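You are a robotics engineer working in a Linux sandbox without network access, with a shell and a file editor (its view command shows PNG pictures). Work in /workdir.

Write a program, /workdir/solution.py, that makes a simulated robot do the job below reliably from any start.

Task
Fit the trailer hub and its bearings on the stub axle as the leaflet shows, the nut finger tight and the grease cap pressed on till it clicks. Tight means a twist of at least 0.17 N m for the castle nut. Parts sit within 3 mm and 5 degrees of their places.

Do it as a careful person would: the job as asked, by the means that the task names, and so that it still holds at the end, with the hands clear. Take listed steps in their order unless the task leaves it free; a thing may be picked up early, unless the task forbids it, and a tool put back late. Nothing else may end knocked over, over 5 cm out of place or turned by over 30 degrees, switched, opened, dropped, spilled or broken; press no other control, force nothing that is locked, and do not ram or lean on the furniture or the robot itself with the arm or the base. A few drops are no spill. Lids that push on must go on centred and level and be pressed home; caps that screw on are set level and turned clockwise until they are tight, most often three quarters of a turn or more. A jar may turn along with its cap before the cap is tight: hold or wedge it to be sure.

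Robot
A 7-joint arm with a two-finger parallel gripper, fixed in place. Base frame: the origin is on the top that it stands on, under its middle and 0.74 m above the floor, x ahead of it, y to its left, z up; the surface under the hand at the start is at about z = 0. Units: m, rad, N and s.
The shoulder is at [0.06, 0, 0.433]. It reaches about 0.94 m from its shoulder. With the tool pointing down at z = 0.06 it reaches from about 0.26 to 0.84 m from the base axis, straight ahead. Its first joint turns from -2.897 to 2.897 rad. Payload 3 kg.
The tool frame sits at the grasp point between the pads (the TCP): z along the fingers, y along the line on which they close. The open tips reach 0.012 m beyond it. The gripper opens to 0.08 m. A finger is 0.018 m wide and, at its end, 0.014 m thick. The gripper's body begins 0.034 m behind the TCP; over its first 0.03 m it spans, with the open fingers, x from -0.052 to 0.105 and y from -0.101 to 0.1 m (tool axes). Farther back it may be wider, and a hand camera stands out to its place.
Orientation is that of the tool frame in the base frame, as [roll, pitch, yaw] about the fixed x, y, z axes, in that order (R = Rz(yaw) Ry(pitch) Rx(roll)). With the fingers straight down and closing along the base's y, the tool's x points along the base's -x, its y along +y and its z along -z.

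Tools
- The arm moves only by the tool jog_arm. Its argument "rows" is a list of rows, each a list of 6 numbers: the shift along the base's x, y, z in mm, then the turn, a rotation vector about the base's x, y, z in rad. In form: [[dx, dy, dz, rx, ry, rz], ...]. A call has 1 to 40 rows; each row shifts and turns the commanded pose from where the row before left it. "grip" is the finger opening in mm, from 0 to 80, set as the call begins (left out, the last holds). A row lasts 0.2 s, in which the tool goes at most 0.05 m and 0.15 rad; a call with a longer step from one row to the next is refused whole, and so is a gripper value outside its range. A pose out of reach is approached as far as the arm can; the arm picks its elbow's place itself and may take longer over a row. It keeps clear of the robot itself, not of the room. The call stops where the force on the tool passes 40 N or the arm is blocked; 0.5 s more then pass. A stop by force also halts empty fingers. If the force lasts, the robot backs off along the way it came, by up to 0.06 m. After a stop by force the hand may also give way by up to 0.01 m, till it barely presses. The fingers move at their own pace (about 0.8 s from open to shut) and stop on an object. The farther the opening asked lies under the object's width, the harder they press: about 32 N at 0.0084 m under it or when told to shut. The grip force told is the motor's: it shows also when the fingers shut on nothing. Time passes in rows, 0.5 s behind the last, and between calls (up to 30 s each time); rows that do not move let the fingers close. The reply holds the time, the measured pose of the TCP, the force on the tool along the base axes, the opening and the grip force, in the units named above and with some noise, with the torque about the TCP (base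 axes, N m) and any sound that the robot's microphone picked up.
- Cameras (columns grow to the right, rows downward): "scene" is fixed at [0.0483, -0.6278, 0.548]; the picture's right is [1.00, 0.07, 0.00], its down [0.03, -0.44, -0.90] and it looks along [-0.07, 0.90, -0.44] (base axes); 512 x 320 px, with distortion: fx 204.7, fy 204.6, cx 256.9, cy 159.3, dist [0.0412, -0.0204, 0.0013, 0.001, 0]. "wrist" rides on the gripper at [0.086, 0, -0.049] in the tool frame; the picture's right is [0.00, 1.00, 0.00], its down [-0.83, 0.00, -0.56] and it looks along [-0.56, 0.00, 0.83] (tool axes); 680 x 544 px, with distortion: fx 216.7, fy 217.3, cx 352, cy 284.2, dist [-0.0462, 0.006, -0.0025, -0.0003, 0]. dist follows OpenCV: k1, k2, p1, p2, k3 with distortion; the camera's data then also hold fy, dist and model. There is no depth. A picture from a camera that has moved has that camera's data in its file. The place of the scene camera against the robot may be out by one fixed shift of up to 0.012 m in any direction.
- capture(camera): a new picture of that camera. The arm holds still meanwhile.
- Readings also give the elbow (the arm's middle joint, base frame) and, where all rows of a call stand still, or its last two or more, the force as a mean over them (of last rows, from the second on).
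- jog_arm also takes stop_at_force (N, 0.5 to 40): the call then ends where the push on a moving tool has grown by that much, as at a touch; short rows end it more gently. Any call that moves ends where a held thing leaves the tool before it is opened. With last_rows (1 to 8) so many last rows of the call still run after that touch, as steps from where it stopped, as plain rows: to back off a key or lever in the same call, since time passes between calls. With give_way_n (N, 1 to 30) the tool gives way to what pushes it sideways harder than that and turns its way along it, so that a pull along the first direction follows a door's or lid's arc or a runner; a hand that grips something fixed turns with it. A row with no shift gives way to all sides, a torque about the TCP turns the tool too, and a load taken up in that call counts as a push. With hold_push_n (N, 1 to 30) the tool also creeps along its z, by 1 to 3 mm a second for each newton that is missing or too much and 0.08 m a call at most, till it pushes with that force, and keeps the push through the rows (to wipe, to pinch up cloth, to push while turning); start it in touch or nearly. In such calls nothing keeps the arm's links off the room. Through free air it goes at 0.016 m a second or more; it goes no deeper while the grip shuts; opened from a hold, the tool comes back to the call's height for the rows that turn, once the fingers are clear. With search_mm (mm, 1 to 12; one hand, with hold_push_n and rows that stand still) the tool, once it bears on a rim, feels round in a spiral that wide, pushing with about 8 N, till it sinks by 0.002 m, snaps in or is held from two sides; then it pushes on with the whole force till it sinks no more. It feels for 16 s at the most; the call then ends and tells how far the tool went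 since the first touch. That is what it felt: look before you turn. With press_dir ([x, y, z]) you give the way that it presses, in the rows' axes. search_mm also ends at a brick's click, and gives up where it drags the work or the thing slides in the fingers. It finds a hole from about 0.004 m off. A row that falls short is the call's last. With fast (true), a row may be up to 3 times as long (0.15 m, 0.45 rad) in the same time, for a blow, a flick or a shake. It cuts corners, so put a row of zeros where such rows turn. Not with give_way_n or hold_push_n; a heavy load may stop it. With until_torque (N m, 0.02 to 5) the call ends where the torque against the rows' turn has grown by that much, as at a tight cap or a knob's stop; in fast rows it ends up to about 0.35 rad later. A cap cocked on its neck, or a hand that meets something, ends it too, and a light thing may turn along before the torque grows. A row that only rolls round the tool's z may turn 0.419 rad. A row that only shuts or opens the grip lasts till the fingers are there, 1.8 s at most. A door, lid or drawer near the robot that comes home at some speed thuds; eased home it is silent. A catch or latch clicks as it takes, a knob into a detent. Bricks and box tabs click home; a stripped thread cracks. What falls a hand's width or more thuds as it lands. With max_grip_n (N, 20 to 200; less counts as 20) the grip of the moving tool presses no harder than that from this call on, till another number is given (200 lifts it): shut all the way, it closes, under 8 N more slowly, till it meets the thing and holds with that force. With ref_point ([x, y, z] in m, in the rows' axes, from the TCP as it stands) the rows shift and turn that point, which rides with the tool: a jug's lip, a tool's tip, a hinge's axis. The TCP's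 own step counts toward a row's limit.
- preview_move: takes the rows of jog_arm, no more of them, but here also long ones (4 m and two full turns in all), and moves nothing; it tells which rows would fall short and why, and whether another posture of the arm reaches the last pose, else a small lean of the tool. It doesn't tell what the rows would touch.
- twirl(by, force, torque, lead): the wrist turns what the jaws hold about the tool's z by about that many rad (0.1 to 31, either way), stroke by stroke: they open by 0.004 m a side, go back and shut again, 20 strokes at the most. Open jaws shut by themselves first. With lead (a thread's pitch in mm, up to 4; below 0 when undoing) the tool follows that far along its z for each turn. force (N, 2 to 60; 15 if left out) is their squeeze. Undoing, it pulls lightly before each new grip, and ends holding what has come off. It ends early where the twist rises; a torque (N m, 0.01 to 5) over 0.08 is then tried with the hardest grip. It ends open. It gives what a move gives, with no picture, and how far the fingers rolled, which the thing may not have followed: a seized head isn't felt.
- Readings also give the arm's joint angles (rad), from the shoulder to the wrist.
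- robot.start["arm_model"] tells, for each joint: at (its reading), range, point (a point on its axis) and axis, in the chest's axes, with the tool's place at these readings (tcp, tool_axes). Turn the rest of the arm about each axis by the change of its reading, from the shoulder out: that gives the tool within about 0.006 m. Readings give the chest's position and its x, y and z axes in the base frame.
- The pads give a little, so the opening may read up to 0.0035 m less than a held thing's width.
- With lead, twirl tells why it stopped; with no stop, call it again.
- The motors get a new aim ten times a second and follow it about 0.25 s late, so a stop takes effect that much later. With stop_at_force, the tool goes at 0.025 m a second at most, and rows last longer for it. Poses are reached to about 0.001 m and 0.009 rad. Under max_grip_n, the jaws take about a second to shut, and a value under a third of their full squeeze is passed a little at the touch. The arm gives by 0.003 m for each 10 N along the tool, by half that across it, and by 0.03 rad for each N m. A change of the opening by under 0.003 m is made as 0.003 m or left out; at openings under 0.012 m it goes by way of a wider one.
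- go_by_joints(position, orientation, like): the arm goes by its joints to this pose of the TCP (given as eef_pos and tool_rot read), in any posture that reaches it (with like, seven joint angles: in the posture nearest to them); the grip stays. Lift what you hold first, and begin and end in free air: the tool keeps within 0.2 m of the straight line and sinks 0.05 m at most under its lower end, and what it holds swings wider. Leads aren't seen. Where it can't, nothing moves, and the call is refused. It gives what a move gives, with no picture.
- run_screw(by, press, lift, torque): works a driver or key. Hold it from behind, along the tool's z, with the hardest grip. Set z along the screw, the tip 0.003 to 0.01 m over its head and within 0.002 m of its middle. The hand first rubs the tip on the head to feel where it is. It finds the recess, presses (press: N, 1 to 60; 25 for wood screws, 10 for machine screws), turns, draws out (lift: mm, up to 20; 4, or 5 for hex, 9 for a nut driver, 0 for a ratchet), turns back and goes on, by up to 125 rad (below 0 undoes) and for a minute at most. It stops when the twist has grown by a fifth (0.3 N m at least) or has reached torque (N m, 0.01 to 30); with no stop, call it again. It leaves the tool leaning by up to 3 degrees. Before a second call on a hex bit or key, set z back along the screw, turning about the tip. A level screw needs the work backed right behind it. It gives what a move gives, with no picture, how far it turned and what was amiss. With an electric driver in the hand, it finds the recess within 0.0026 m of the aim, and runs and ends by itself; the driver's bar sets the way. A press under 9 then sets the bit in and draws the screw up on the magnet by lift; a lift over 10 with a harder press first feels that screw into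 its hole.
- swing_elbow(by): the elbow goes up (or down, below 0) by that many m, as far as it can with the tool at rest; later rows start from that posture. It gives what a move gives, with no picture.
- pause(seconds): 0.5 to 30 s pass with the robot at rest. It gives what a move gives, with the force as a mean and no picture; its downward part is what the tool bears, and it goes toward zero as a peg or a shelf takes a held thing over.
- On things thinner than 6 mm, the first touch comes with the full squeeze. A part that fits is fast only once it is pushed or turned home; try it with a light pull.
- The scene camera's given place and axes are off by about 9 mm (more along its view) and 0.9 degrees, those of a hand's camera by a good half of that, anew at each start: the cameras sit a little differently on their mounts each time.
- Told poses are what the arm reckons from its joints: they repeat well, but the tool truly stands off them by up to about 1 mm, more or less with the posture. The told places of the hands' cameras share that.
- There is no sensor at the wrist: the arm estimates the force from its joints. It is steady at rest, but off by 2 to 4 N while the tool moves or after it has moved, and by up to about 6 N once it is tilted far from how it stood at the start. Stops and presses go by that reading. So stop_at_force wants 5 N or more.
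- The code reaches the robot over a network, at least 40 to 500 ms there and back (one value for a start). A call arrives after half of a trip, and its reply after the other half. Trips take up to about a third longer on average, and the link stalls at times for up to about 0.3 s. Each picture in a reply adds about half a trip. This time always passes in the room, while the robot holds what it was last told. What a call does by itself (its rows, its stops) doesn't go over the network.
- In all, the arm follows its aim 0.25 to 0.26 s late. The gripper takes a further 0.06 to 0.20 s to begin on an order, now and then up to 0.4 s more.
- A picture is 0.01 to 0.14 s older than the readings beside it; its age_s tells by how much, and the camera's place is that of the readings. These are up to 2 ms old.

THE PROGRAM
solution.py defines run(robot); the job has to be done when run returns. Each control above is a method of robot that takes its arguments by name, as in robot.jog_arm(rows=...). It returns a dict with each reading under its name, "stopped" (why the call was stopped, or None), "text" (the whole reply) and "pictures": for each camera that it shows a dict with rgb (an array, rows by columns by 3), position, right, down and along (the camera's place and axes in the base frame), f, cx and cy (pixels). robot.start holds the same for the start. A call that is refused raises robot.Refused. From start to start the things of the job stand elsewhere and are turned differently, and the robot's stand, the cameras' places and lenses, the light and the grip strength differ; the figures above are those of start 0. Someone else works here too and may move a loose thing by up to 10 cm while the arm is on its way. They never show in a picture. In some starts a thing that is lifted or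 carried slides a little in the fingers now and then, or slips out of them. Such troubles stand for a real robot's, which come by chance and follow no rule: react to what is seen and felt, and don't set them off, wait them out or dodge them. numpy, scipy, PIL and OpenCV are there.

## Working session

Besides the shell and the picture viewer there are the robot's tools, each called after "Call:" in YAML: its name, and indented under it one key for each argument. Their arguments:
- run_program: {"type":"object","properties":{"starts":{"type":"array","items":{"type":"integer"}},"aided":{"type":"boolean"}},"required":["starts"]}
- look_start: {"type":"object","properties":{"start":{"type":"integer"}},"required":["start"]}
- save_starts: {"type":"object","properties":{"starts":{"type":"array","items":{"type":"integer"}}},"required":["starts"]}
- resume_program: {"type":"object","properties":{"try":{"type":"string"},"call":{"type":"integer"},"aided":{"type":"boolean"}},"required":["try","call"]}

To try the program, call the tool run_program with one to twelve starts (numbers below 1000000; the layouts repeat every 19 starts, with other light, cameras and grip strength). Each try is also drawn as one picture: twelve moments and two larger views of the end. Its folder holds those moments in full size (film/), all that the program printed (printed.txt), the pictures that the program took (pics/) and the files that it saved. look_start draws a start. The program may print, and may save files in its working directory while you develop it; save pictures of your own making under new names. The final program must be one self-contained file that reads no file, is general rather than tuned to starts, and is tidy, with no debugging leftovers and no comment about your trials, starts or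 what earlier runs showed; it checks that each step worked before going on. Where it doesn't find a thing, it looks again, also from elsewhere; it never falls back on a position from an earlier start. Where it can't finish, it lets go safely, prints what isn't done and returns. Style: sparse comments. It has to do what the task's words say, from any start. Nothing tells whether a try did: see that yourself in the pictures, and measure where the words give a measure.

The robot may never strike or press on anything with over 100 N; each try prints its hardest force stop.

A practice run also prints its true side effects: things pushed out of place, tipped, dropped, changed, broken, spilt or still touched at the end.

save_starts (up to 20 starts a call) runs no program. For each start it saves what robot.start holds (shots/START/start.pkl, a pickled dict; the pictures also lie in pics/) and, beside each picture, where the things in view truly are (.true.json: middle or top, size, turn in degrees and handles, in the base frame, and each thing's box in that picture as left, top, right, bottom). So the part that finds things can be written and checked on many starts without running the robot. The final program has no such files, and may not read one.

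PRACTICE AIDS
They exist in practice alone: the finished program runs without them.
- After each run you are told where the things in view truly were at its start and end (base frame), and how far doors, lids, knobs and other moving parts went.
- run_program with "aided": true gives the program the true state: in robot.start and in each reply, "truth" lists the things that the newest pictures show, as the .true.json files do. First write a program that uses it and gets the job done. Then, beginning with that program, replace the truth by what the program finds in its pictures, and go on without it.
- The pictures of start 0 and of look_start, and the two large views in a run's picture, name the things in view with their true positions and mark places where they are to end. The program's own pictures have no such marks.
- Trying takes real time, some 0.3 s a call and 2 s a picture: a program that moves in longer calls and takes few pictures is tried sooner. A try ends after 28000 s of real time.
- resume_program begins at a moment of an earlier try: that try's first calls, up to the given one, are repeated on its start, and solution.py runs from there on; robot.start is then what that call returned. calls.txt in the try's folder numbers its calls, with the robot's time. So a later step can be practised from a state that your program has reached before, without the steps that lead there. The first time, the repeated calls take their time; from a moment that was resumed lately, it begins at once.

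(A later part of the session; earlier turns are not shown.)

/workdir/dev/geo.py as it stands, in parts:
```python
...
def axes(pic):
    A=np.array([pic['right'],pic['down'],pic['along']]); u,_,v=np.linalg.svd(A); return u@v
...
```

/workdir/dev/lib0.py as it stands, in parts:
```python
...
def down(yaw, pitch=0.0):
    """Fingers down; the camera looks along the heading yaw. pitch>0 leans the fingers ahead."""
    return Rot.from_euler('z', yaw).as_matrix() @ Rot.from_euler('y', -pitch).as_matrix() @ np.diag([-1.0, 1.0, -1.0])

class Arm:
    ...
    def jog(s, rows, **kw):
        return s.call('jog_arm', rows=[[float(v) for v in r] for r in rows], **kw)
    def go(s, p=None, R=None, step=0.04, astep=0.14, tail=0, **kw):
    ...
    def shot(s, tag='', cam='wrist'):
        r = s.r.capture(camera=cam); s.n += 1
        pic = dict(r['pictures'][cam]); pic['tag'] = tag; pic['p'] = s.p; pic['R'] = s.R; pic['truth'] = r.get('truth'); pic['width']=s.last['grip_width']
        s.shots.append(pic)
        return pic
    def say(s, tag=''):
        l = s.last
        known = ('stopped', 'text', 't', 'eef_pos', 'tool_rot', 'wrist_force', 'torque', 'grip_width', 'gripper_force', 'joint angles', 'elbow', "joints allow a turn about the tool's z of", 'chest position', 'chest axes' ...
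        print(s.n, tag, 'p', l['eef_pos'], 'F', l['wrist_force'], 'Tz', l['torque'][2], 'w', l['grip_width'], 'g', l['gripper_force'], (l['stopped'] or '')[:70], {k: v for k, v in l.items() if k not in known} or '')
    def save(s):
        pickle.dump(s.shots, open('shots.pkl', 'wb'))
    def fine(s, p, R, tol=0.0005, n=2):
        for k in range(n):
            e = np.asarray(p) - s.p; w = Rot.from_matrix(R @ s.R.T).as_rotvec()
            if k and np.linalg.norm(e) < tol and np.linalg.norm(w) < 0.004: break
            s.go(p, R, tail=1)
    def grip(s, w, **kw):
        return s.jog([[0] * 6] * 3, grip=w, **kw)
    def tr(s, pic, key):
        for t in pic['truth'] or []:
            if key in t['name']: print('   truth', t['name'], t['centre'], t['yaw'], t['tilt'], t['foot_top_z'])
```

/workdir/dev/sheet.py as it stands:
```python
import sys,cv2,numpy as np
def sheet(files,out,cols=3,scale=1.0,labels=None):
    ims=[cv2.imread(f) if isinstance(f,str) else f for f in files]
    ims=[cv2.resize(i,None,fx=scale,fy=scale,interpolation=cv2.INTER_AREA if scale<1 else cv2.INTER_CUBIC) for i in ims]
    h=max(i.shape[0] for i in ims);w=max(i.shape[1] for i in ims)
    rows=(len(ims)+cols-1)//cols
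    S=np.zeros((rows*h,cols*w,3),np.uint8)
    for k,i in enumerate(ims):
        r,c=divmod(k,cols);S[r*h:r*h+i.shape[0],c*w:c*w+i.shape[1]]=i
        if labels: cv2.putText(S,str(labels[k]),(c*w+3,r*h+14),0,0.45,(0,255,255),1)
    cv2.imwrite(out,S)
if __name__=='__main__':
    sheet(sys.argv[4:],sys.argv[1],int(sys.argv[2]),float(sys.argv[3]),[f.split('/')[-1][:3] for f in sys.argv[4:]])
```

View /workdir/dev/b.png

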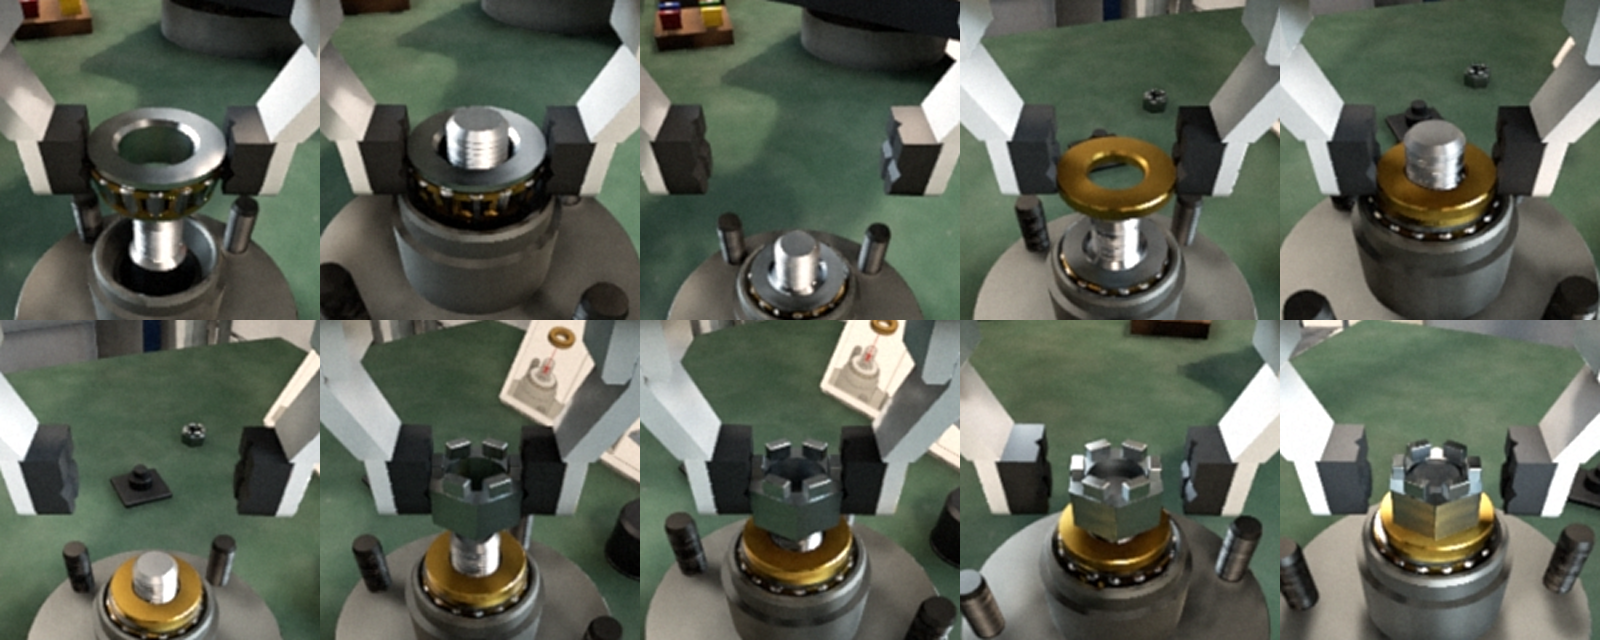

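```bash
cd /workdir
cat > dev/e7.py <<'E'
def run(robot):
    a = Arm(robot); a.grip(40)
    A = np.array([0.5198, 0.1867, 0]); c = np.array([0.639, 0.076, 0])
    a.go(A + [0, 0, 0.18]); y = -0.75 + np.pi; R = down(y)
    a.go(c + [0, 0, 0.18], R, grip=72); a.fine(c + [0, 0, 0.07], R); a.go(c + [0, 0, 0.026], step=0.01, stop_at_force=8)
    a.grip(0, max_grip_n=20); a.say('grip'); a.go(c + [0, 0, 0.17]); a.tr(a.shot('cap'), 'cap')
    a.go(A + [0, 0, 0.17]); a.fine(A + [0, 0, 0.15], R); a.tr(a.shot('cap'), 'cap')
    a.go(A + [0, 0, 0.10], step=0.003, stop_at_force=8); a.say('lowered'); a.tr(a.shot('cap'), 'cap')
    a.grip(70); a.go(A + [0, 0, 0.16]); a.tr(a.shot('cap'), 'cap')
    a.grip(20); a.go(A + [0, 0, 0.146])
    r = a.jog([[0, 0, -1, 0, 0, 0]] * 30, stop_at_force=32); a.say('press'); print(r['text'][-300:]); a.tr(a.shot('cap'), 'cap')
    a.go(A + [0, 0, 0.16]); a.tr(a.shot('cap'), 'cap')
    a.save()
E
cat dev/lib0.py dev/e7.py > solution.py
```

```text
(no output)
```

Call:
resume_program:
  try: "009_start1"
  call: 139
  aided: true

```text
start 1: the program ran to its end; ended at 413 s after 24 calls; force stops 0; side effects: none; picture: runs/010_start1/film.png
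truly, at the start (base frame, m): hub oil seal middle [0.585, 0.483, 0.005], turned -87.0 degrees; large taper bearing middle [0.566, 0.326, 0.008], turned 165.0 degrees; trailer hub middle [0.439, 0.038, 0.03], turned -153.0 degrees; small taper bearing middle [0.616, 0.265, 0.007], turned -81.0 degrees; thrust washer middle [0.706, 0.281, 0.018], turned -135.0 degrees; castle nut middle [0.813, 0.266, 0.008], turned -23.0 degrees; grease cap middle [0.639, 0.076, 0.018], turned -5.0 degrees
truly, at the end (base frame, m): trailer hub middle [0.52, 0.187, 0.065], turned -153.0 degrees; grease cap middle [0.52, 0.187, 0.105], turned -5.0 degrees; hub leaflet middle [0.793, -0.009, 0.133], turned -138.0 degrees
7 grip p [0.6387, 0.076, 0.0269] F [1.5, -0.1, 1.2] Tz 0.14 w 0.0509 g 17.8  
   truth grease cap [0.64, 0.076, 0.161] -5.0 0 [0.143, 0.18]
   truth grease cap [0.52, 0.188, 0.142] -5.0 0 [0.123, 0.16]
14 lowered p [0.5199, 0.1868, 0.1148] F [0.2, 0.1, 6.0] Tz 0.13 w 0.0509 g 17.6 stopped in row 14: the force on the tool changed by as much as was ask {'stopped in row 14': "the force on the tool changed by as much as was asked; the commanded pose now lies on the row's line, as far along as the tool got"}
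   truth grease cap [0.52, 0.187, 0.106] -5.0 0 [0.088, 0.125]
   truth grease cap [0.52, 0.187, 0.106] -5.0 0 [0.088, 0.124]
21 press p [0.5198, 0.1871, 0.1351] F [-0.3, -0.1, 3.3] Tz -0.13 w 0.0189 g 0.1 stopped in row 24: the force on the tool changed by as much as was ask {'heard': 'snap', 'stopped in row 24': "the force on the tool changed by as much as was asked; the commanded pose now lies on the row's line, as far along as the tool got"}
bout the tool's z of: [4.887, -2.443]
chest position: [0.0, 0.0001, 0.433]
chest axes: [[1.0, 0.0, 0.0], [0.0, 1.0, 0.0], [0.0, 0.0, 1.0]]
heard: snap
stopped in row 24: the force on the tool changed by as much as was asked; the commanded pose now lies on the row's line, as far along as the tool got
   truth grease cap [0.52, 0.187, 0.105] -5.0 0 [0.087, 0.123]
   truth grease cap [0.52, 0.187, 0.105] -5.0 0 [0.087, 0.123]
```

```bash
cd /workdir
mkdir -p src && cat > src/a_cam.py <<'E'
"""Fits the trailer hub on its stub axle: seal, bearing, hub, bearing, washer, nut, cap."""
import cv2
import numpy as np
from scipy import ndimage
from scipy.optimize import least_squares
from scipy.spatial.transform import Rotation

UP = np.array([0.0, 0.0, 1.0])
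SHOULDER = np.array([0.06, 0.0])


class Trouble(Exception):
    """A step that cannot be finished."""


def turn(vector):
    return Rotation.from_rotvec(vector).as_matrix()


def flat(angle):
    return np.array([np.cos(angle), np.sin(angle), 0.0])


def at(xy, z):
    return np.array([xy[0], xy[1], z])


def wrap(angle, period=2 * np.pi):
    return (angle + period / 2) % period - period / 2


class View:
    """A picture with its camera; `mount` corrects the told pose (shift and turn in the camera's axes)."""

    def __init__(self, picture, mount=np.zeros(6)):
        self.picture = picture
        self.rgb = picture["rgb"]
        u, _, v = np.linalg.svd(np.array([picture["right"], picture["down"], picture["along"]]))
        self.told = u @ v
        self.focal = np.array([picture["f"], picture.get("fy", picture["f"])])
        self.middle = np.array([picture["cx"], picture["cy"]])
        self.dist = np.asarray(picture.get("dist", np.zeros(5)), float)
        self.remount(mount)

    def remount(self, mount):
        self.eye = self.picture["position"] + mount[:3] @ self.told
        self.axes = turn(mount[3:]) @ self.told

    def project(self, points):
        q = (points - self.eye) @ self.axes.T
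        depth = np.maximum(q[..., 2], 1e-4)
        x, y = q[..., 0] / depth, q[..., 1] / depth
        r2 = x * x + y * y
        k1, k2, p1, p2, k3 = self.dist
        gain = 1 + r2 * (k1 + r2 * (k2 + r2 * k3))
        uv = np.stack([x * gain + 2 * p1 * x * y + p2 * (r2 + 2 * x * x),
                       y * gain + p1 * (r2 + 2 * y * y) + 2 * p2 * x * y], -1) * self.focal + self.middle
        uv[r2 > 6] = -1000
        return uv

    def inside(self, uv):
        height, width = self.rgb.shape[:2]
        return (uv[..., 0] > 1) & (uv[..., 0] < width - 2) & (uv[..., 1] > 1) & (uv[..., 1] < height - 2)

    def sample(self, image, uv):
        shape = uv.shape[:-1]
        uv = uv.astype(np.float32).reshape(-1, shape[-1], 2)
        return cv2.remap(image, uv, None, cv2.INTER_LINEAR).reshape(shape + image.shape[2:])


class Grid:
    """A square, level map round a point: rows run along y, columns along x."""

    def __init__(self, centre, half, step):
        self.step = step
        self.size = 2 * int(round(half / step)) + 1
        self.corner = np.asarray(centre[:2], float) - step * (self.size // 2)

    def points(self, z):
        line = np.arange(self.size) * self.step
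        x, y = np.meshgrid(self.corner[0] + line, self.corner[1] + line)
        return np.stack([x, y, np.full_like(x, z)], -1)

    def place(self, column, row):
        return self.corner + self.step * np.array([column, row])
E
cat > src/c_arm.py <<'E'


def attitude(yaw, lean=np.zeros(3)):
    """Fingers down with the camera looking along `yaw`, then leant by a level rotation vector."""
    return turn(lean) @ turn(yaw * UP) @ np.diag([-1.0, 1.0, -1.0])


def lean_toward(heading, angle):
    return angle * flat(heading - np.pi / 2)


def bearing_of(xy):
    return np.arctan2(xy[1] - SHOULDER[1], xy[0] - SHOULDER[0])


def wrist_yaw(heading, xy):
    """The equal of `heading` that the last joint can take at `xy`, or None."""
    ahead = bearing_of(xy)
    offset = wrap(heading - ahead - 0.8)
    return ahead + 0.8 + offset if abs(offset) < 2.66 else None


class Arm:
    def __init__(self, robot):
        self.robot = robot
        self.mount = np.zeros(6)
        self.sounds = []
        self.yaw = 0.0
        self.note(robot.start)

    def note(self, reply):
        self.reply = reply
        self.position = np.array(reply["eef_pos"], float)
        self.rotation = Rotation.from_euler("xyz", reply["tool_rot"]).as_matrix()
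        self.width = reply["grip_width"]
        axis = np.cross(-UP, self.rotation[:, 2])
        self.lean = axis / max(np.linalg.norm(axis), 1e-9) * np.arccos(np.clip(-self.rotation[2, 2], -1, 1))
        level = turn(-self.lean) @ self.rotation
        joints = reply["joint angles"]
        near = joints[0] - joints[6] if np.linalg.norm(self.lean) < 0.3 else self.yaw
        self.yaw = near + wrap(np.arctan2(-level[1, 0], -level[0, 0]) - near)
        if reply.get("heard"):
            self.sounds.append(str(reply["heard"]))
        return reply

    def jog(self, rows, **options):
        return self.note(self.robot.jog_arm(rows=np.asarray(rows, float).tolist(), **options))

    def rows(self, poses, step, swing=0.13):
        """Rows through poses given as (position, yaw, lean)."""
        rows, here, rotation = [], np.r_[self.position, self.yaw, self.lean], self.rotation
        for position, yaw, lean in poses:
            change = np.r_[position, yaw, lean] - here
            count = int(max(np.linalg.norm(change[:3]) / step, (abs(change[3]) + np.linalg.norm(change[4:])) / swing)) + 1
            for _ in range(count):
                here = here + change / count
                following = attitude(here[3], here[4:])
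                rows.append(np.r_[1000 * change[:3] / count, Rotation.from_matrix(following @ rotation.T).as_rotvec()])
                rotation = following
        return rows

    def reaches(self, poses):
        rows = self.rows(poses, 0.12, 0.45)
        try:
            answer = self.robot.preview_move(rows=np.array(rows).tolist())
        except self.robot.Refused:
            return False
        return "would fall short" not in answer

    def go(self, position, yaw=None, lean=np.zeros(3), step=0.035, **options):
        """Moves in a straight line; tells whether the move ran through."""
        yaw = self.yaw if yaw is None else yaw
        rows = self.rows([(position, yaw, lean)], step)
        if "stop_at_force" not in options:
            rows.append(np.zeros(6))
        for first in range(0, len(rows), 40):
            self.yaw += (yaw - self.yaw) * min(1, 40 / (len(rows) - first))
            if self.jog(rows[first:first + 40], **options)["stopped"]:
                return False
        return True

    def grip(self, opening, **options):
        self.jog(np.zeros((3, 6)), grip=1000 * opening, **options)

    def look(self):
        return View(self.robot.capture(camera="wrist")["pictures"]["wrist"], self.mount)
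E
cat > dev/collect1.py <<'E'

import pickle
def coarse_plate(view):
    grid = Grid([0.35, 0.0], 0.8, 0.003)
    uv = view.project(grid.points(0.01))
    im = view.sample(view.rgb, uv).astype(float) + 8
    m = ((im[..., 2] > 1.4 * im[..., 0]) & (im[..., 2] > 1.1 * im[..., 1]) & (im[..., 2] > 60)).astype(np.uint8)
    cs, _ = cv2.findContours(cv2.morphologyEx(m, cv2.MORPH_OPEN, np.ones((2, 2))), cv2.RETR_EXTERNAL, cv2.CHAIN_APPROX_SIMPLE)
    for k in cs:
        (x, y), (w, h), a = cv2.minAreaRect(k)
        if 0.11 < w * .003 < 0.155 and 0.11 < h * .003 < 0.155: return grid.place(x, y)

def run(robot):
    arm = Arm(robot); shots = []
    def shot(tag):
        r = robot.capture(camera='wrist'); p = dict(r['pictures']['wrist']); p.update(tag=tag, p=arm.position, R=arm.rotation, truth=r.get('truth'), width=arm.width, joints=arm.reply['joint angles']); shots.append(p)
        return View(p)
    w = [t for t in robot.start['truth'] if 'washer' in t['name']]
    if w:
        a = np.radians(w[0]['yaw']); c = (np.array(w[0]['centre']) + 0.2 * flat(a) + 0.065 * flat(a - np.pi / 2))[:2]
    else:
        c = coarse_plate(View(robot.start['pictures']['scene']))
    print('guess', c, coarse_plate(View(robot.start['pictures']['scene'])), coarse_plate(View(robot.start['pictures']['wrist'])))
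    az = bearing_of(c)
    arm.go(at(arm.position, 0.35)); arm.go(at(c, 0.35), az - 1.5)
    for k, rel in enumerate((-1.5, 0, 1.5, 3.0)):
        arm.go(at(c, 0.26), az + rel); v = shot('survey')
        if k == 0:
            c2 = coarse_plate(v); print(c2)
            if c2 is not None: c = c2
    for rel in (3.0, 1.5, 0, -1.5):
        arm.go(at(c, 0.15), az + rel); shot('calib'); print((arm.position - at(c, 0.15)).round(4), arm.lean.round(4), round(arm.yaw - az - rel, 4))
    for p in robot.start['pictures'].values():
        p = dict(p); p.update(tag='start', truth=robot.start['truth']); shots.append(p)
    pickle.dump(shots, open('shots.pkl', 'wb'))
E
cat src/a_cam.py src/c_arm.py dev/collect1.py > solution.py; python3 - <<'E'
import numpy as np
f=lambda a:np.array([np.cos(a),np.sin(a)])
for w,a,p in (((0.706,0.281),-135,(0.52,0.187)),((0.3,0.548),-90,(0.233,0.34)),((0.548,-0.25),180,(0.345,-0.186)),((0.25,0.252),90,(0.32,0.442))):
    a=np.radians(a); print(np.array(w)+0.2*f(a)+0.065*f(a-np.pi/2),p)
E
df -h /workdir | tail -1
```

```text
[0.5186167  0.18554058] (0.52, 0.187)
[0.235 0.348] (0.233, 0.34)
[ 0.348 -0.185] (0.345, -0.186)
[0.315 0.452] (0.32, 0.442)
/dev/vda        252G  1.6G   80G   2% /
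```

Call:
run_program:
  starts: [0,1,2,3,4,5,6,7,8,9,10,11]
  aided: true

```text
start 0: the program ran to its end; ended at 34 s after 18 calls; force stops 0; side effects: none; picture: runs/011_start0/film.png
truly, at the start (base frame, m): hub oil seal middle [0.353, 0.057, 0.005], turned 88.0 degrees; large taper bearing middle [0.541, 0.377, 0.008], turned -127.0 degrees; trailer hub middle [0.313, -0.081, 0.03], turned 121.0 degrees; small taper bearing middle [0.585, 0.269, 0.007], turned -119.0 degrees; thrust washer middle [0.635, 0.211, 0.018], turned -135.0 degrees; castle nut middle [0.442, 0.253, 0.008], turned 60.0 degrees; grease cap middle [0.705, 0.323, 0.018], turned -92.0 degrees; hub leaflet middle [0.693, -0.012, 0.133], turned -131.0 degrees
truly, at the end (base frame, m): hub oil seal middle [0.353, 0.057, 0.005], turned 88.0 degrees; large taper bearing middle [0.541, 0.377, 0.008], turned -127.0 degrees; trailer hub middle [0.313, -0.081, 0.03], turned 121.0 degrees; small taper bearing middle [0.585, 0.269, 0.007], turned -119.0 degrees; thrust washer middle [0.635, 0.211, 0.018], turned -135.0 degrees; castle nut middle [0.442, 0.253, 0.008], turned 60.0 degrees; grease cap middle [0.705, 0.323, 0.018], turned -92.0 degrees; hub leaflet middle [0.693, -0.012, 0.133], turned -131.0 degrees
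guess [0.4476167  0.11554058] None None
[0.44150009 0.12450009]
[-0.0004 -0.0008  0.    ] [-0.0036 -0.0005  0.    ] -0.0011
[0.0002 0.0012 0.0004] [ 0.0033 -0.0009  0.    ] 0.0029
[-0.0007 -0.0001  0.0004] [ 0.0006  0.0002 -0.    ] -0.0041
[0.0011 0.0002 0.0003] [ 0.0004  0.0018 -0.    ] 0.0027

start 1: the program ran to its end; ended at 30 s after 18 calls; force stops 0; side effects: none; picture: runs/011_start1/film.png
truly, at the start (base frame, m): hub oil seal middle [0.585, 0.483, 0.005], turned -87.0 degrees; large taper bearing middle [0.566, 0.326, 0.008], turned 165.0 degrees; trailer hub middle [0.439, 0.038, 0.03], turned -153.0 degrees; small taper bearing middle [0.616, 0.265, 0.007], turned -81.0 degrees; thrust washer middle [0.706, 0.281, 0.018], turned -135.0 degrees; castle nut middle [0.813, 0.266, 0.008], turned -23.0 degrees; grease cap middle [0.639, 0.076, 0.018], turned -5.0 degrees
truly, at the end (base frame, m): hub oil seal middle [0.585, 0.483, 0.005], turned -87.0 degrees; large taper bearing middle [0.566, 0.326, 0.008], turned 165.0 degrees; trailer hub middle [0.439, 0.038, 0.03], turned -153.0 degrees; small taper bearing middle [0.616, 0.265, 0.007], turned -81.0 degrees; thrust washer middle [0.706, 0.281, 0.018], turned -135.0 degrees; castle nut middle [0.813, 0.266, 0.008], turned -23.0 degrees; grease cap middle [0.639, 0.076, 0.018], turned -5.0 degrees; hub leaflet middle [0.793, -0.009, 0.133], turned -138.0 degrees
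guess [0.5186167  0.18554058] [0.54500009 0.18750009] [0.51350009 0.19350009]
[0.52175 0.19275]
[-0.0004  0.0001 -0.0003] [ 0.003   0.0028 -0.    ] 0.0002
[-0.0007 -0.     -0.0002] [-0.0021  0.0031  0.    ] 0.0002
[0.0008 0.0003 0.0003] [ 0.0002 -0.0021  0.    ] 0.0012
[-0.0007 -0.0002  0.0001] [ 0.0043  0.0003 -0.    ] 0.002

start 2: the program ran to its end; ended at 28 s after 18 calls; force stops 0; side effects: none; picture: runs/011_start2/film.png
truly, at the start (base frame, m): hub oil seal middle [0.773, 0.267, 0.005], turned -64.0 degrees; large taper bearing middle [0.464, 0.41, 0.008], turned -132.0 degrees; trailer hub middle [0.375, 0.122, 0.03], turned -67.0 degrees; small taper bearing middle [0.69, 0.223, 0.007], turned 137.0 degrees; thrust washer middle [0.706, 0.352, 0.018], turned -135.0 degrees; castle nut middle [0.553, 0.095, 0.008], turned -63.0 degrees; grease cap middle [0.605, 0.427, 0.018], turned 80.0 degrees; hub leaflet middle [0.675, -0.015, 0.133], turned -135.0 degrees; maxi fuse middle [0.174, -0.173, 0.025], turned -135.0 degrees
truly, at the end (base frame, m): hub oil seal middle [0.773, 0.267, 0.005], turned -64.0 degrees; large taper bearing middle [0.464, 0.41, 0.008], turned -132.0 degrees; trailer hub middle [0.375, 0.122, 0.03], turned -67.0 degrees; small taper bearing middle [0.69, 0.223, 0.007], turned 137.0 degrees; thrust washer middle [0.706, 0.352, 0.018], turned -135.0 degrees; castle nut middle [0.553, 0.095, 0.008], turned -63.0 degrees; grease cap middle [0.605, 0.427, 0.018], turned 80.0 degrees; hub leaflet middle [0.675, -0.015, 0.133], turned -135.0 degrees
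guess [0.5186167  0.25654058] [0.53300009 0.26700009] [0.51350009 0.26100009]
[0.51950009 0.26700009]
[-0.0003  0.0004 -0.0003] [ 0.0008  0.0024 -0.    ] 0.0016
[ 0.0002  0.0002 -0.0004] [-0.0025 -0.0016  0.    ] -0.0024
[ 0.0001 -0.0001 -0.0006] [ 0.0014  0.0008 -0.    ] -0.0024
[ 0.0002  0.0003 -0.0004] [ 0.0008  0.0024 -0.    ] 0.0024

start 3: the program ran to its end; ended at 38 s after 18 calls; force stops 0; side effects: none; picture: runs/011_start3/film.png
truly, at the start (base frame, m): hub oil seal middle [0.527, -0.042, 0.005], turned 29.0 degrees; large taper bearing middle [0.596, -0.175, 0.008], turned -54.0 degrees; trailer hub middle [0.176, -0.186, 0.03], turned 116.0 degrees; small taper bearing middle [0.459, -0.324, 0.007], turned 56.0 degrees; thrust washer middle [0.548, -0.25, 0.018], turned 180.0 degrees; castle nut middle [0.454, -0.216, 0.008], turned -142.0 degrees; grease cap middle [0.469, -0.135, 0.018], turned 132.0 degrees; hub leaflet middle [0.309, -0.478, 0.133], turned 176.0 degrees
truly, at the end (base frame, m): large taper bearing middle [0.596, -0.175, 0.008], turned -54.0 degrees; trailer hub middle [0.176, -0.186, 0.03], turned 116.0 degrees; small taper bearing middle [0.459, -0.324, 0.007], turned 56.0 degrees; thrust washer middle [0.548, -0.25, 0.018], turned 180.0 degrees; castle nut middle [0.454, -0.216, 0.008], turned -142.0 degrees; grease cap middle [0.469, -0.135, 0.018], turned 132.0 degrees; hub leaflet middle [0.309, -0.478, 0.133], turned 176.0 degrees
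guess [ 0.348 -0.185] [ 0.3455 -0.1785] [ 0.3485 -0.1845]
[ 0.3545     -0.17700005]
[ 0.0004 -0.0002 -0.0001] [-0.0027  0.0023  0.    ] 0.0006
[ 0.0005 -0.0006 -0.0002] [-0.0038 -0.0017  0.    ] -0.0004
[ 0.0004 -0.0002 -0.0003] [-0.0052 -0.0014  0.    ] 0.0024
[ 0.0007 -0.0003  0.    ] [-0.0037 -0.0067  0.    ] -0.0026

start 4: the program ran to its end; ended at 30 s after 18 calls; force stops 0; side effects: none; picture: runs/011_start4/film.png
truly, at the start (base frame, m): hub oil seal middle [0.386, -0.047, 0.005], turned -132.0 degrees; large taper bearing middle [0.546, 0.001, 0.008], turned -116.0 degrees; trailer hub middle [0.231, -0.213, 0.03], turned -130.0 degrees; small taper bearing middle [0.381, -0.309, 0.007], turned 23.0 degrees; thrust washer middle [0.548, -0.25, 0.018], turned 180.0 degrees; castle nut middle [0.508, -0.201, 0.008], turned 67.0 degrees; grease cap middle [0.489, -0.321, 0.018], turned 0.0 degrees
truly, at the end (base frame, m): hub oil seal middle [0.386, -0.047, 0.005], turned -132.0 degrees; trailer hub middle [0.231, -0.213, 0.03], turned -130.0 degrees; small taper bearing middle [0.381, -0.309, 0.007], turned 23.0 degrees; thrust washer middle [0.548, -0.25, 0.018], turned 180.0 degrees; castle nut middle [0.508, -0.201, 0.008], turned 67.0 degrees; grease cap middle [0.489, -0.321, 0.018], turned 0.0 degrees; hub leaflet middle [0.258, -0.514, 0.133], turned -178.0 degrees
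guess [ 0.348 -0.185] [ 0.341  -0.1875] None
[ 0.356  -0.1845]
[-0.0006 -0.0004 -0.0004] [-0.0031 -0.0026  0.    ] 0.0006
[-0.0001 -0.0001 -0.0008] [-0.0022 -0.0029  0.    ] -0.0004
[-0.0001 -0.0001  0.0013] [ 0.0003 -0.0025  0.    ] -0.0016
[-0.0004  0.0001 -0.0001] [-0.0032 -0.0058  0.    ] 0.0014

start 5: the program ran to its end; ended at 34 s after 18 calls; force stops 0; side effects: none; picture: runs/011_start5/film.png
truly, at the start (base frame, m): hub oil seal middle [0.415, 0.355, 0.005], turned 108.0 degrees; large taper bearing middle [0.634, 0.252, 0.008], turned 124.0 degrees; trailer hub middle [0.254, -0.073, 0.03], turned -108.0 degrees; small taper bearing middle [0.384, 0.238, 0.007], turned -163.0 degrees; thrust washer middle [0.6, 0.175, 0.018], turned -135.0 degrees; castle nut middle [0.443, -0.03, 0.008], turned -67.0 degrees; grease cap middle [0.52, 0.126, 0.018], turned 150.0 degrees
truly, at the end (base frame, m): large taper bearing middle [0.634, 0.252, 0.008], turned 124.0 degrees; trailer hub middle [0.254, -0.073, 0.03], turned -108.0 degrees; small taper bearing middle [0.384, 0.238, 0.007], turned -163.0 degrees; thrust washer middle [0.6, 0.175, 0.018], turned -135.0 degrees; castle nut middle [0.443, -0.03, 0.008], turned -67.0 degrees; grease cap middle [0.52, 0.126, 0.018], turned 150.0 degrees; hub leaflet middle [0.598, -0.133, 0.133], turned -149.0 degrees
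guess [0.4126167  0.07954058] [0.42575009 0.09225009] [0.41 0.09]
[0.42125 0.09225]
[ 0.0001  0.0002 -0.0001] [-0.0007  0.0019  0.    ] -0.0023
[-0.      0.0005 -0.0009] [ 0.0001 -0.0006  0.    ] 0.0047
[-0.      0.0002  0.0005] [ 0.0008 -0.0019  0.    ] -0.0043
[-0.      0.0006  0.0003] [-0.002   0.0031  0.    ] 0.0045

start 6: the program ran to its end; ended at 32 s after 18 calls; force stops 0; side effects: none; picture: runs/011_start6/film.png
truly, at the start (base frame, m): hub oil seal middle [0.121, 0.547, 0.005], turned 43.0 degrees; large taper bearing middle [0.392, 0.505, 0.008], turned 22.0 degrees; trailer hub middle [0.337, 0.185, 0.03], turned 99.0 degrees; small taper bearing middle [0.215, 0.54, 0.007], turned -124.0 degrees; thrust washer middle [0.3, 0.548, 0.018], turned -90.0 degrees; castle nut middle [0.065, 0.397, 0.008], turned -76.0 degrees; grease cap middle [0.327, 0.315, 0.018], turned -110.0 degrees; hub leaflet middle [0.572, 0.373, 0.133], turned -88.0 degrees
truly, at the end (base frame, m): hub oil seal middle [0.121, 0.547, 0.005], turned 43.0 degrees; large taper bearing middle [0.392, 0.505, 0.008], turned 22.0 degrees; trailer hub middle [0.337, 0.185, 0.03], turned 99.0 degrees; small taper bearing middle [0.215, 0.54, 0.007], turned -124.0 degrees; thrust washer middle [0.3, 0.548, 0.018], turned -90.0 degrees; grease cap middle [0.327, 0.315, 0.018], turned -110.0 degrees; hub leaflet middle [0.572, 0.373, 0.133], turned -88.0 degrees
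guess [0.235 0.348] [0.2285     0.34649991] None
[0.2315 0.357 ]
[ 0.0001 -0.0004 -0.0008] [-0.0021 -0.0029  0.    ] -0.0033
[-0.0004 -0.0005  0.0011] [ 0.001   0.0029 -0.    ] -0.0013
[-0.0002 -0.0003 -0.0002] [-0.0034 -0.0001  0.    ] -0.0003
[ 0.0001 -0.0006 -0.0007] [ 0.0015 -0.0006  0.    ] -0.0014

start 7: the program ran to its end; ended at 30 s after 18 calls; force stops 0; side effects: none; picture: runs/011_start7/film.png
truly, at the start (base frame, m): hub oil seal middle [0.329, 0.14, 0.005], turned 109.0 degrees; large taper bearing middle [0.305, 0.331, 0.008], turned -121.0 degrees; trailer hub middle [0.349, 0.68, 0.03], turned -98.0 degrees; small taper bearing middle [0.189, 0.299, 0.007], turned 50.0 degrees; thrust washer middle [0.25, 0.252, 0.018], turned 90.0 degrees; castle nut middle [0.351, 0.205, 0.008], turned 58.0 degrees; grease cap middle [0.399, 0.32, 0.018], turned 121.0 degrees; hub leaflet middle [-0.004, 0.485, 0.133], turned 90.0 degrees
truly, at the end (base frame, m): hub oil seal middle [0.329, 0.14, 0.005], turned 109.0 degrees; large taper bearing middle [0.305, 0.331, 0.008], turned -121.0 degrees; trailer hub middle [0.349, 0.68, 0.03], turned -98.0 degrees; small taper bearing middle [0.189, 0.299, 0.007], turned 50.0 degrees; thrust washer middle [0.25, 0.252, 0.018], turned 90.0 degrees; castle nut middle [0.351, 0.205, 0.008], turned 58.0 degrees; grease cap middle [0.399, 0.32, 0.018], turned 121.0 degrees; hub leaflet middle [-0.004, 0.485, 0.133], turned 90.0 degrees
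guess [0.315 0.452] [0.3365 0.4455] [0.3215 0.444 ]
[0.3215 0.4455]
[ 0.0005 -0.0011  0.0001] [ 0.0004  0.0005 -0.    ] -0.0016
[0.     0.001  0.0007] [ 0.0008 -0.0017  0.    ] 0.0004
[ 0.0002 -0.0004 -0.0009] [ 0.0056 -0.0002  0.    ] 0.0025
[ 0.0002 -0.0009 -0.0001] [ 0.0003  0.0043 -0.    ] 0.0023

start 8: the program ran to its end; ended at 28 s after 18 calls; force stops 0; side effects: none; picture: runs/011_start8/film.png
truly, at the start (base frame, m): hub oil seal middle [0.685, 0.333, 0.005], turned -144.0 degrees; large taper bearing middle [0.461, 0.283, 0.008], turned 19.0 degrees; trailer hub middle [0.311, -0.015, 0.03], turned -153.0 degrees; small taper bearing middle [0.655, 0.128, 0.007], turned 73.0 degrees; thrust washer middle [0.67, 0.246, 0.018], turned -135.0 degrees; castle nut middle [0.431, 0.055, 0.008], turned -34.0 degrees; grease cap middle [0.36, 0.237, 0.018], turned -171.0 degrees
truly, at the end (base frame, m): hub oil seal middle [0.685, 0.333, 0.005], turned -144.0 degrees; large taper bearing middle [0.461, 0.283, 0.008], turned 19.0 degrees; trailer hub middle [0.311, -0.015, 0.03], turned -153.0 degrees; small taper bearing middle [0.655, 0.128, 0.007], turned 73.0 degrees; thrust washer middle [0.67, 0.246, 0.018], turned -135.0 degrees; castle nut middle [0.431, 0.055, 0.008], turned -34.0 degrees; grease cap middle [0.36, 0.237, 0.018], turned -171.0 degrees; hub leaflet middle [0.742, -0.039, 0.133], turned -135.0 degrees
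guess [0.4826167  0.15054058] [0.485 0.156] [0.48275009 0.15975009]
[0.4865 0.15  ]
[-0.0002 -0.      0.    ] [-0.0002  0.003   0.    ] 0.0004
[-0.0002  0.0002  0.0003] [-0.0011  0.0001  0.    ] 0.0024
[-0.0003  0.0003  0.    ] [ 0.0008  0.0024 -0.    ] 0.0004
[-0.0006 -0.0001 -0.0003] [ 0.0021  0.0003 -0.    ] -0.0008

start 9: the program ran to its end; ended at 26 s after 18 calls; force stops 0; side effects: none; picture: runs/011_start9/film.png
truly, at the start (base frame, m): hub oil seal middle [0.116, 0.497, 0.005], turned 35.0 degrees; large taper bearing middle [0.185, 0.609, 0.008], turned 179.0 degrees; trailer hub middle [0.261, 0.152, 0.03], turned 78.0 degrees; small taper bearing middle [0.241, 0.5, 0.007], turned 103.0 degrees; thrust washer middle [0.3, 0.548, 0.018], turned -90.0 degrees; castle nut middle [0.387, 0.566, 0.008], turned -126.0 degrees; grease cap middle [0.379, 0.299, 0.018], turned -163.0 degrees; hub leaflet middle [0.539, 0.44, 0.133], turned -89.0 degrees
truly, at the end (base frame, m): hub oil seal middle [0.116, 0.497, 0.005], turned 35.0 degrees; large taper bearing middle [0.185, 0.609, 0.008], turned 179.0 degrees; trailer hub middle [0.261, 0.152, 0.03], turned 78.0 degrees; small taper bearing middle [0.241, 0.5, 0.007], turned 103.0 degrees; thrust washer middle [0.3, 0.548, 0.018], turned -90.0 degrees; castle nut middle [0.387, 0.566, 0.008], turned -126.0 degrees; grease cap middle [0.379, 0.299, 0.018], turned -163.0 degrees; hub leaflet middle [0.539, 0.44, 0.133], turned -89.0 degrees
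guess [0.235 0.348] None None
None
[ 0.0007 -0.0005 -0.0004] [-0.0009 -0.0013  0.    ] 0.0037
[-0.0015 -0.0005 -0.0003] [-0.0034 -0.0026  0.    ] -0.0013
[ 0.0001 -0.0002 -0.0001] [ 0.0052  0.0014 -0.    ] -0.0003
[ 0.0002 -0.0008  0.0001] [-0.0022 -0.0012  0.    ] 0.0006

start 10: the program ran to its end; ended at 34 s after 18 calls; force stops 0; side effects: none; picture: runs/011_start10/film.png
truly, at the start (base frame, m): hub oil seal middle [0.52, 0.326, 0.005], turned -131.0 degrees; large taper bearing middle [0.632, 0.36, 0.008], turned 50.0 degrees; trailer hub middle [0.289, 0.239, 0.03], turned 31.0 degrees; small taper bearing middle [0.349, 0.394, 0.007], turned 154.0 degrees; thrust washer middle [0.635, 0.281, 0.018], turned -135.0 degrees; castle nut middle [0.411, 0.044, 0.008], turned 113.0 degrees; grease cap middle [0.462, -0.066, 0.018], turned -135.0 degrees
truly, at the end (base frame, m): hub oil seal middle [0.52, 0.326, 0.005], turned -131.0 degrees; large taper bearing middle [0.632, 0.36, 0.008], turned 50.0 degrees; trailer hub middle [0.289, 0.239, 0.03], turned 31.0 degrees; small taper bearing middle [0.349, 0.394, 0.007], turned 154.0 degrees; thrust washer middle [0.635, 0.281, 0.018], turned -135.0 degrees; castle nut middle [0.411, 0.044, 0.008], turned 113.0 degrees; grease cap middle [0.462, -0.066, 0.018], turned -135.0 degrees; hub leaflet middle [0.742, 0.075, 0.133], turned -134.0 degrees
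guess [0.4476167  0.18554058] [0.44675009 0.17325009] [0.44825 0.18825]
[0.44975009 0.18975009]
[ 0.0003  0.0003 -0.0001] [ 0.0024 -0.0024  0.    ] -0.0018
[ 0.0003 -0.0002  0.0002] [ 0.0031  0.0029 -0.    ] -0.0008
[ 0.0003 -0.0004  0.0002] [ 0.0006  0.0025 -0.    ] 0.0022
[0.0003 0.0001 0.    ] [ 0.0009  0.0024 -0.    ] 0.001

start 11: the program ran to its end; ended at 31 s after 18 calls; force stops 0; side effects: none; picture: runs/011_start11/film.png
truly, at the start (base frame, m): hub oil seal middle [0.211, 0.448, 0.005], turned 135.0 degrees; large taper bearing middle [0.098, 0.497, 0.008], turned -97.0 degrees; trailer hub middle [0.329, 0.215, 0.03], turned 98.0 degrees; small taper bearing middle [0.216, 0.593, 0.007], turned 96.0 degrees; thrust washer middle [0.3, 0.548, 0.018], turned -90.0 degrees; castle nut middle [0.137, 0.637, 0.008], turned -158.0 degrees; grease cap middle [0.411, 0.401, 0.018], turned -101.0 degrees
truly, at the end (base frame, m): hub oil seal middle [0.211, 0.448, 0.005], turned 135.0 degrees; large taper bearing middle [0.098, 0.497, 0.008], turned -97.0 degrees; trailer hub middle [0.329, 0.215, 0.03], turned 98.0 degrees; small taper bearing middle [0.216, 0.593, 0.007], turned 96.0 degrees; thrust washer middle [0.3, 0.548, 0.018], turned -90.0 degrees; castle nut middle [0.137, 0.637, 0.008], turned -158.0 degrees; grease cap middle [0.411, 0.401, 0.018], turned -101.0 degrees; hub leaflet middle [0.57, 0.281, 0.133], turned -89.0 degrees
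guess [0.235 0.348] [0.2555 0.3645] [0.236 0.351]
[0.2375     0.34949991]
[-0.0005  0.0002  0.0002] [ 0.0016 -0.003   0.    ] 0.0057
[-0.0004  0.      0.0003] [ 0.0014 -0.0008  0.    ] -0.0043
[0.     0.0003 0.0002] [ 0.0007  0.0059 -0.    ] 0.0017
[ 0.      0.0004 -0.0001] [-0.0079  0.0033  0.    ] -0.0014
```

```bash
cd /workdir && sed -i "s/; print((arm.position - at(c, 0.15)).*$//; s/^    print('guess'.*$//; s/; print(c2)//" dev/collect1.py && cat src/a_cam.py src/c_arm.py dev/collect1.py > solution.py
```

```text
(no output)
```

Call:
run_program:
  starts: [12,13,14,15,16,17,18]
  aided: true

```text
start 12: the program ran to its end; ended at 32 s after 18 calls; force stops 0; side effects: none; picture: runs/012_start12/film.png
truly, at the start (base frame, m): hub oil seal middle [0.689, 0.19, 0.005], turned -42.0 degrees; large taper bearing middle [0.615, 0.094, 0.008], turned 54.0 degrees; trailer hub middle [0.393, 0.308, 0.03], turned -51.0 degrees; small taper bearing middle [0.575, 0.342, 0.007], turned -76.0 degrees; thrust washer middle [0.706, 0.281, 0.018], turned -135.0 degrees; castle nut middle [0.557, 0.056, 0.008], turned -145.0 degrees; grease cap middle [0.427, 0.08, 0.018], turned 109.0 degrees
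truly, at the end (base frame, m): hub oil seal middle [0.689, 0.19, 0.005], turned -42.0 degrees; large taper bearing middle [0.615, 0.094, 0.008], turned 54.0 degrees; trailer hub middle [0.393, 0.308, 0.03], turned -51.0 degrees; small taper bearing middle [0.575, 0.342, 0.007], turned -76.0 degrees; thrust washer middle [0.706, 0.281, 0.018], turned -135.0 degrees; castle nut middle [0.557, 0.056, 0.008], turned -145.0 degrees; grease cap middle [0.427, 0.08, 0.018], turned 109.0 degrees; hub leaflet middle [0.709, -0.052, 0.133], turned -134.0 degrees

start 13: the program ran to its end; ended at 27 s after 18 calls; force stops 0; side effects: none; picture: runs/012_start13/film.png
truly, at the start (base frame, m): hub oil seal middle [0.301, 0.628, 0.005], turned -65.0 degrees; large taper bearing middle [0.161, 0.678, 0.008], turned 170.0 degrees; trailer hub middle [0.17, 0.32, 0.03], turned 148.0 degrees; small taper bearing middle [0.16, 0.601, 0.007], turned 8.0 degrees; thrust washer middle [0.25, 0.698, 0.018], turned -90.0 degrees; castle nut middle [0.123, 0.778, 0.008], turned 164.0 degrees; grease cap middle [0.085, 0.557, 0.018], turned 25.0 degrees
truly, at the end (base frame, m): hub oil seal middle [0.301, 0.628, 0.005], turned -65.0 degrees; large taper bearing middle [0.161, 0.678, 0.008], turned 170.0 degrees; trailer hub middle [0.17, 0.32, 0.03], turned 148.0 degrees; small taper bearing middle [0.16, 0.601, 0.007], turned 8.0 degrees; thrust washer middle [0.25, 0.698, 0.018], turned -90.0 degrees; castle nut middle [0.123, 0.778, 0.008], turned 164.0 degrees; grease cap middle [0.085, 0.557, 0.018], turned 25.0 degrees; hub leaflet middle [0.478, 0.548, 0.133], turned -91.0 degrees

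start 14: the program ran to its end; ended at 28 s after 18 calls; force stops 0; side effects: none; picture: runs/012_start14/film.png
truly, at the start (base frame, m): hub oil seal middle [0.102, 0.347, 0.005], turned -17.0 degrees; large taper bearing middle [0.419, 0.549, 0.008], turned 43.0 degrees; trailer hub middle [0.23, 0.154, 0.03], turned 143.0 degrees; small taper bearing middle [0.275, 0.477, 0.007], turned 30.0 degrees; thrust washer middle [0.3, 0.548, 0.018], turned -90.0 degrees; castle nut middle [0.353, 0.601, 0.008], turned -168.0 degrees; grease cap middle [0.185, 0.612, 0.018], turned 151.0 degrees; hub leaflet middle [0.503, 0.232, 0.133], turned -83.0 degrees
truly, at the end (base frame, m): hub oil seal middle [0.102, 0.347, 0.005], turned -17.0 degrees; large taper bearing middle [0.419, 0.549, 0.008], turned 43.0 degrees; trailer hub middle [0.23, 0.154, 0.03], turned 143.0 degrees; small taper bearing middle [0.275, 0.477, 0.007], turned 30.0 degrees; thrust washer middle [0.3, 0.548, 0.018], turned -90.0 degrees; castle nut middle [0.353, 0.601, 0.008], turned -168.0 degrees; grease cap middle [0.185, 0.612, 0.018], turned 151.0 degrees; hub leaflet middle [0.503, 0.232, 0.133], turned -83.0 degrees

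start 15: the program ran to its end; ended at 33 s after 18 calls; force stops 0; side effects: none; picture: runs/012_start15/film.png
truly, at the start (base frame, m): hub oil seal middle [0.437, -0.207, 0.005], turned 104.0 degrees; large taper bearing middle [0.524, -0.199, 0.008], turned -119.0 degrees; trailer hub middle [0.058, -0.304, 0.03], turned -165.0 degrees; small taper bearing middle [0.617, -0.276, 0.007], turned 176.0 degrees; thrust washer middle [0.498, -0.3, 0.018], turned 180.0 degrees; castle nut middle [0.452, -0.339, 0.008], turned 105.0 degrees; grease cap middle [0.36, -0.379, 0.018], turned -103.0 degrees; hub leaflet middle [0.319, -0.577, 0.133], turned 179.0 degrees
truly, at the end (base frame, m): hub oil seal middle [0.437, -0.207, 0.005], turned 104.0 degrees; large taper bearing middle [0.524, -0.199, 0.008], turned -119.0 degrees; trailer hub middle [0.058, -0.304, 0.03], turned -165.0 degrees; small taper bearing middle [0.617, -0.276, 0.007], turned 176.0 degrees; thrust washer middle [0.498, -0.3, 0.018], turned 180.0 degrees; castle nut middle [0.452, -0.339, 0.008], turned 105.0 degrees; grease cap middle [0.36, -0.379, 0.018], turned -103.0 degrees; hub leaflet middle [0.319, -0.577, 0.133], turned 179.0 degrees

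start 16: the program ran to its end; ended at 30 s after 18 calls; force stops 0; side effects: none; picture: runs/012_start16/film.png
truly, at the start (base frame, m): hub oil seal middle [0.687, 0.128, 0.005], turned 117.0 degrees; large taper bearing middle [0.704, 0.33, 0.008], turned -176.0 degrees; trailer hub middle [0.294, -0.007, 0.03], turned -20.0 degrees; small taper bearing middle [0.586, 0.285, 0.007], turned 33.0 degrees; thrust washer middle [0.635, 0.211, 0.018], turned -135.0 degrees; castle nut middle [0.559, 0.207, 0.008], turned -171.0 degrees; grease cap middle [0.488, -0.008, 0.018], turned 84.0 degrees; hub leaflet middle [0.649, -0.144, 0.133], turned -132.0 degrees
truly, at the end (base frame, m): hub oil seal middle [0.687, 0.128, 0.005], turned 117.0 degrees; large taper bearing middle [0.704, 0.33, 0.008], turned -176.0 degrees; trailer hub middle [0.294, -0.007, 0.03], turned -20.0 degrees; small taper bearing middle [0.586, 0.285, 0.007], turned 33.0 degrees; thrust washer middle [0.635, 0.211, 0.018], turned -135.0 degrees; castle nut middle [0.559, 0.207, 0.008], turned -171.0 degrees; grease cap middle [0.488, -0.008, 0.018], turned 84.0 degrees; hub leaflet middle [0.649, -0.144, 0.133], turned -132.0 degrees

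start 17: the program ran to its end; ended at 26 s after 18 calls; force stops 0; side effects: none; picture: runs/012_start17/film.png
truly, at the start (base frame, m): hub oil seal middle [0.603, 0.345, 0.005], turned -141.0 degrees; large taper bearing middle [0.448, 0.336, 0.008], turned -10.0 degrees; trailer hub middle [0.335, 0.093, 0.03], turned -121.0 degrees; small taper bearing middle [0.565, 0.037, 0.007], turned -72.0 degrees; thrust washer middle [0.706, 0.281, 0.018], turned -135.0 degrees; castle nut middle [0.442, 0.444, 0.008], turned -113.0 degrees; grease cap middle [0.638, 0.109, 0.018], turned 11.0 degrees
truly, at the end (base frame, m): hub oil seal middle [0.603, 0.345, 0.005], turned -141.0 degrees; large taper bearing middle [0.448, 0.336, 0.008], turned -10.0 degrees; trailer hub middle [0.335, 0.093, 0.03], turned -121.0 degrees; small taper bearing middle [0.565, 0.037, 0.007], turned -72.0 degrees; thrust washer middle [0.706, 0.281, 0.018], turned -135.0 degrees; castle nut middle [0.442, 0.444, 0.008], turned -113.0 degrees; grease cap middle [0.638, 0.109, 0.018], turned 11.0 degrees; hub leaflet middle [0.78, -0.032, 0.133], turned -135.0 degrees

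start 18: the program ran to its end; ended at 33 s after 18 calls; force stops 0; side effects: none; picture: runs/012_start18/film.png
truly, at the start (base frame, m): hub oil seal middle [0.478, -0.056, 0.005], turned 128.0 degrees; large taper bearing middle [0.689, -0.376, 0.008], turned -50.0 degrees; trailer hub middle [0.24, -0.14, 0.03], turned 93.0 degrees; small taper bearing middle [0.646, -0.174, 0.007], turned -128.0 degrees; thrust washer middle [0.648, -0.3, 0.018], turned 180.0 degrees; castle nut middle [0.355, -0.116, 0.008], turned 148.0 degrees; grease cap middle [0.241, -0.276, 0.018], turned 1.0 degrees; hub leaflet middle [0.442, -0.549, 0.133], turned -179.0 degrees
truly, at the end (base frame, m): hub oil seal middle [0.478, -0.056, 0.005], turned 128.0 degrees; large taper bearing middle [0.689, -0.376, 0.008], turned -50.0 degrees; trailer hub middle [0.24, -0.14, 0.03], turned 93.0 degrees; small taper bearing middle [0.646, -0.174, 0.007], turned -128.0 degrees; thrust washer middle [0.648, -0.3, 0.018], turned 180.0 degrees; castle nut middle [0.355, -0.116, 0.008], turned 148.0 degrees; grease cap middle [0.241, -0.276, 0.018], turned 1.0 degrees; hub leaflet middle [0.442, -0.549, 0.133], turned -179.0 degrees
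```

```bash
cd /workdir && cat > dev/data.py <<'E'
import pickle,glob,sys,numpy as np,cv2
sys.path.insert(0,'/workdir/dev')
from sheet import sheet
def bgr(a): return np.ascontiguousarray(a[...,::-1])
def load(i): return pickle.load(open(f'/workdir/runs/{"011" if i<12 else "012"}_start{i}/shots.pkl','rb'))
def truths(S):
    T={}
    for s in S:
        for t in s.get('truth') or []: T.setdefault(t['name'],t)
    return T
def src(*names):
    g={}
    code=''.join(open(f).read() for f in sorted(glob.glob('/workdir/src/*.py')))
    exec(compile(code,'src','exec'),g); return {k:v for k,v in g.items() if not k.startswith('__')}
E
python3 - <<'E'
import sys; sys.path.insert(0,'dev')
from data import *
ims=[]
for i in range(19):
    S=load(i); ims.append(bgr(S[4+i%4]['rgb'])[120:380,230:480])
sheet(ims,'dev/a.png',7,1.0,list(range(19)))
E
```

```text
(no output)
```

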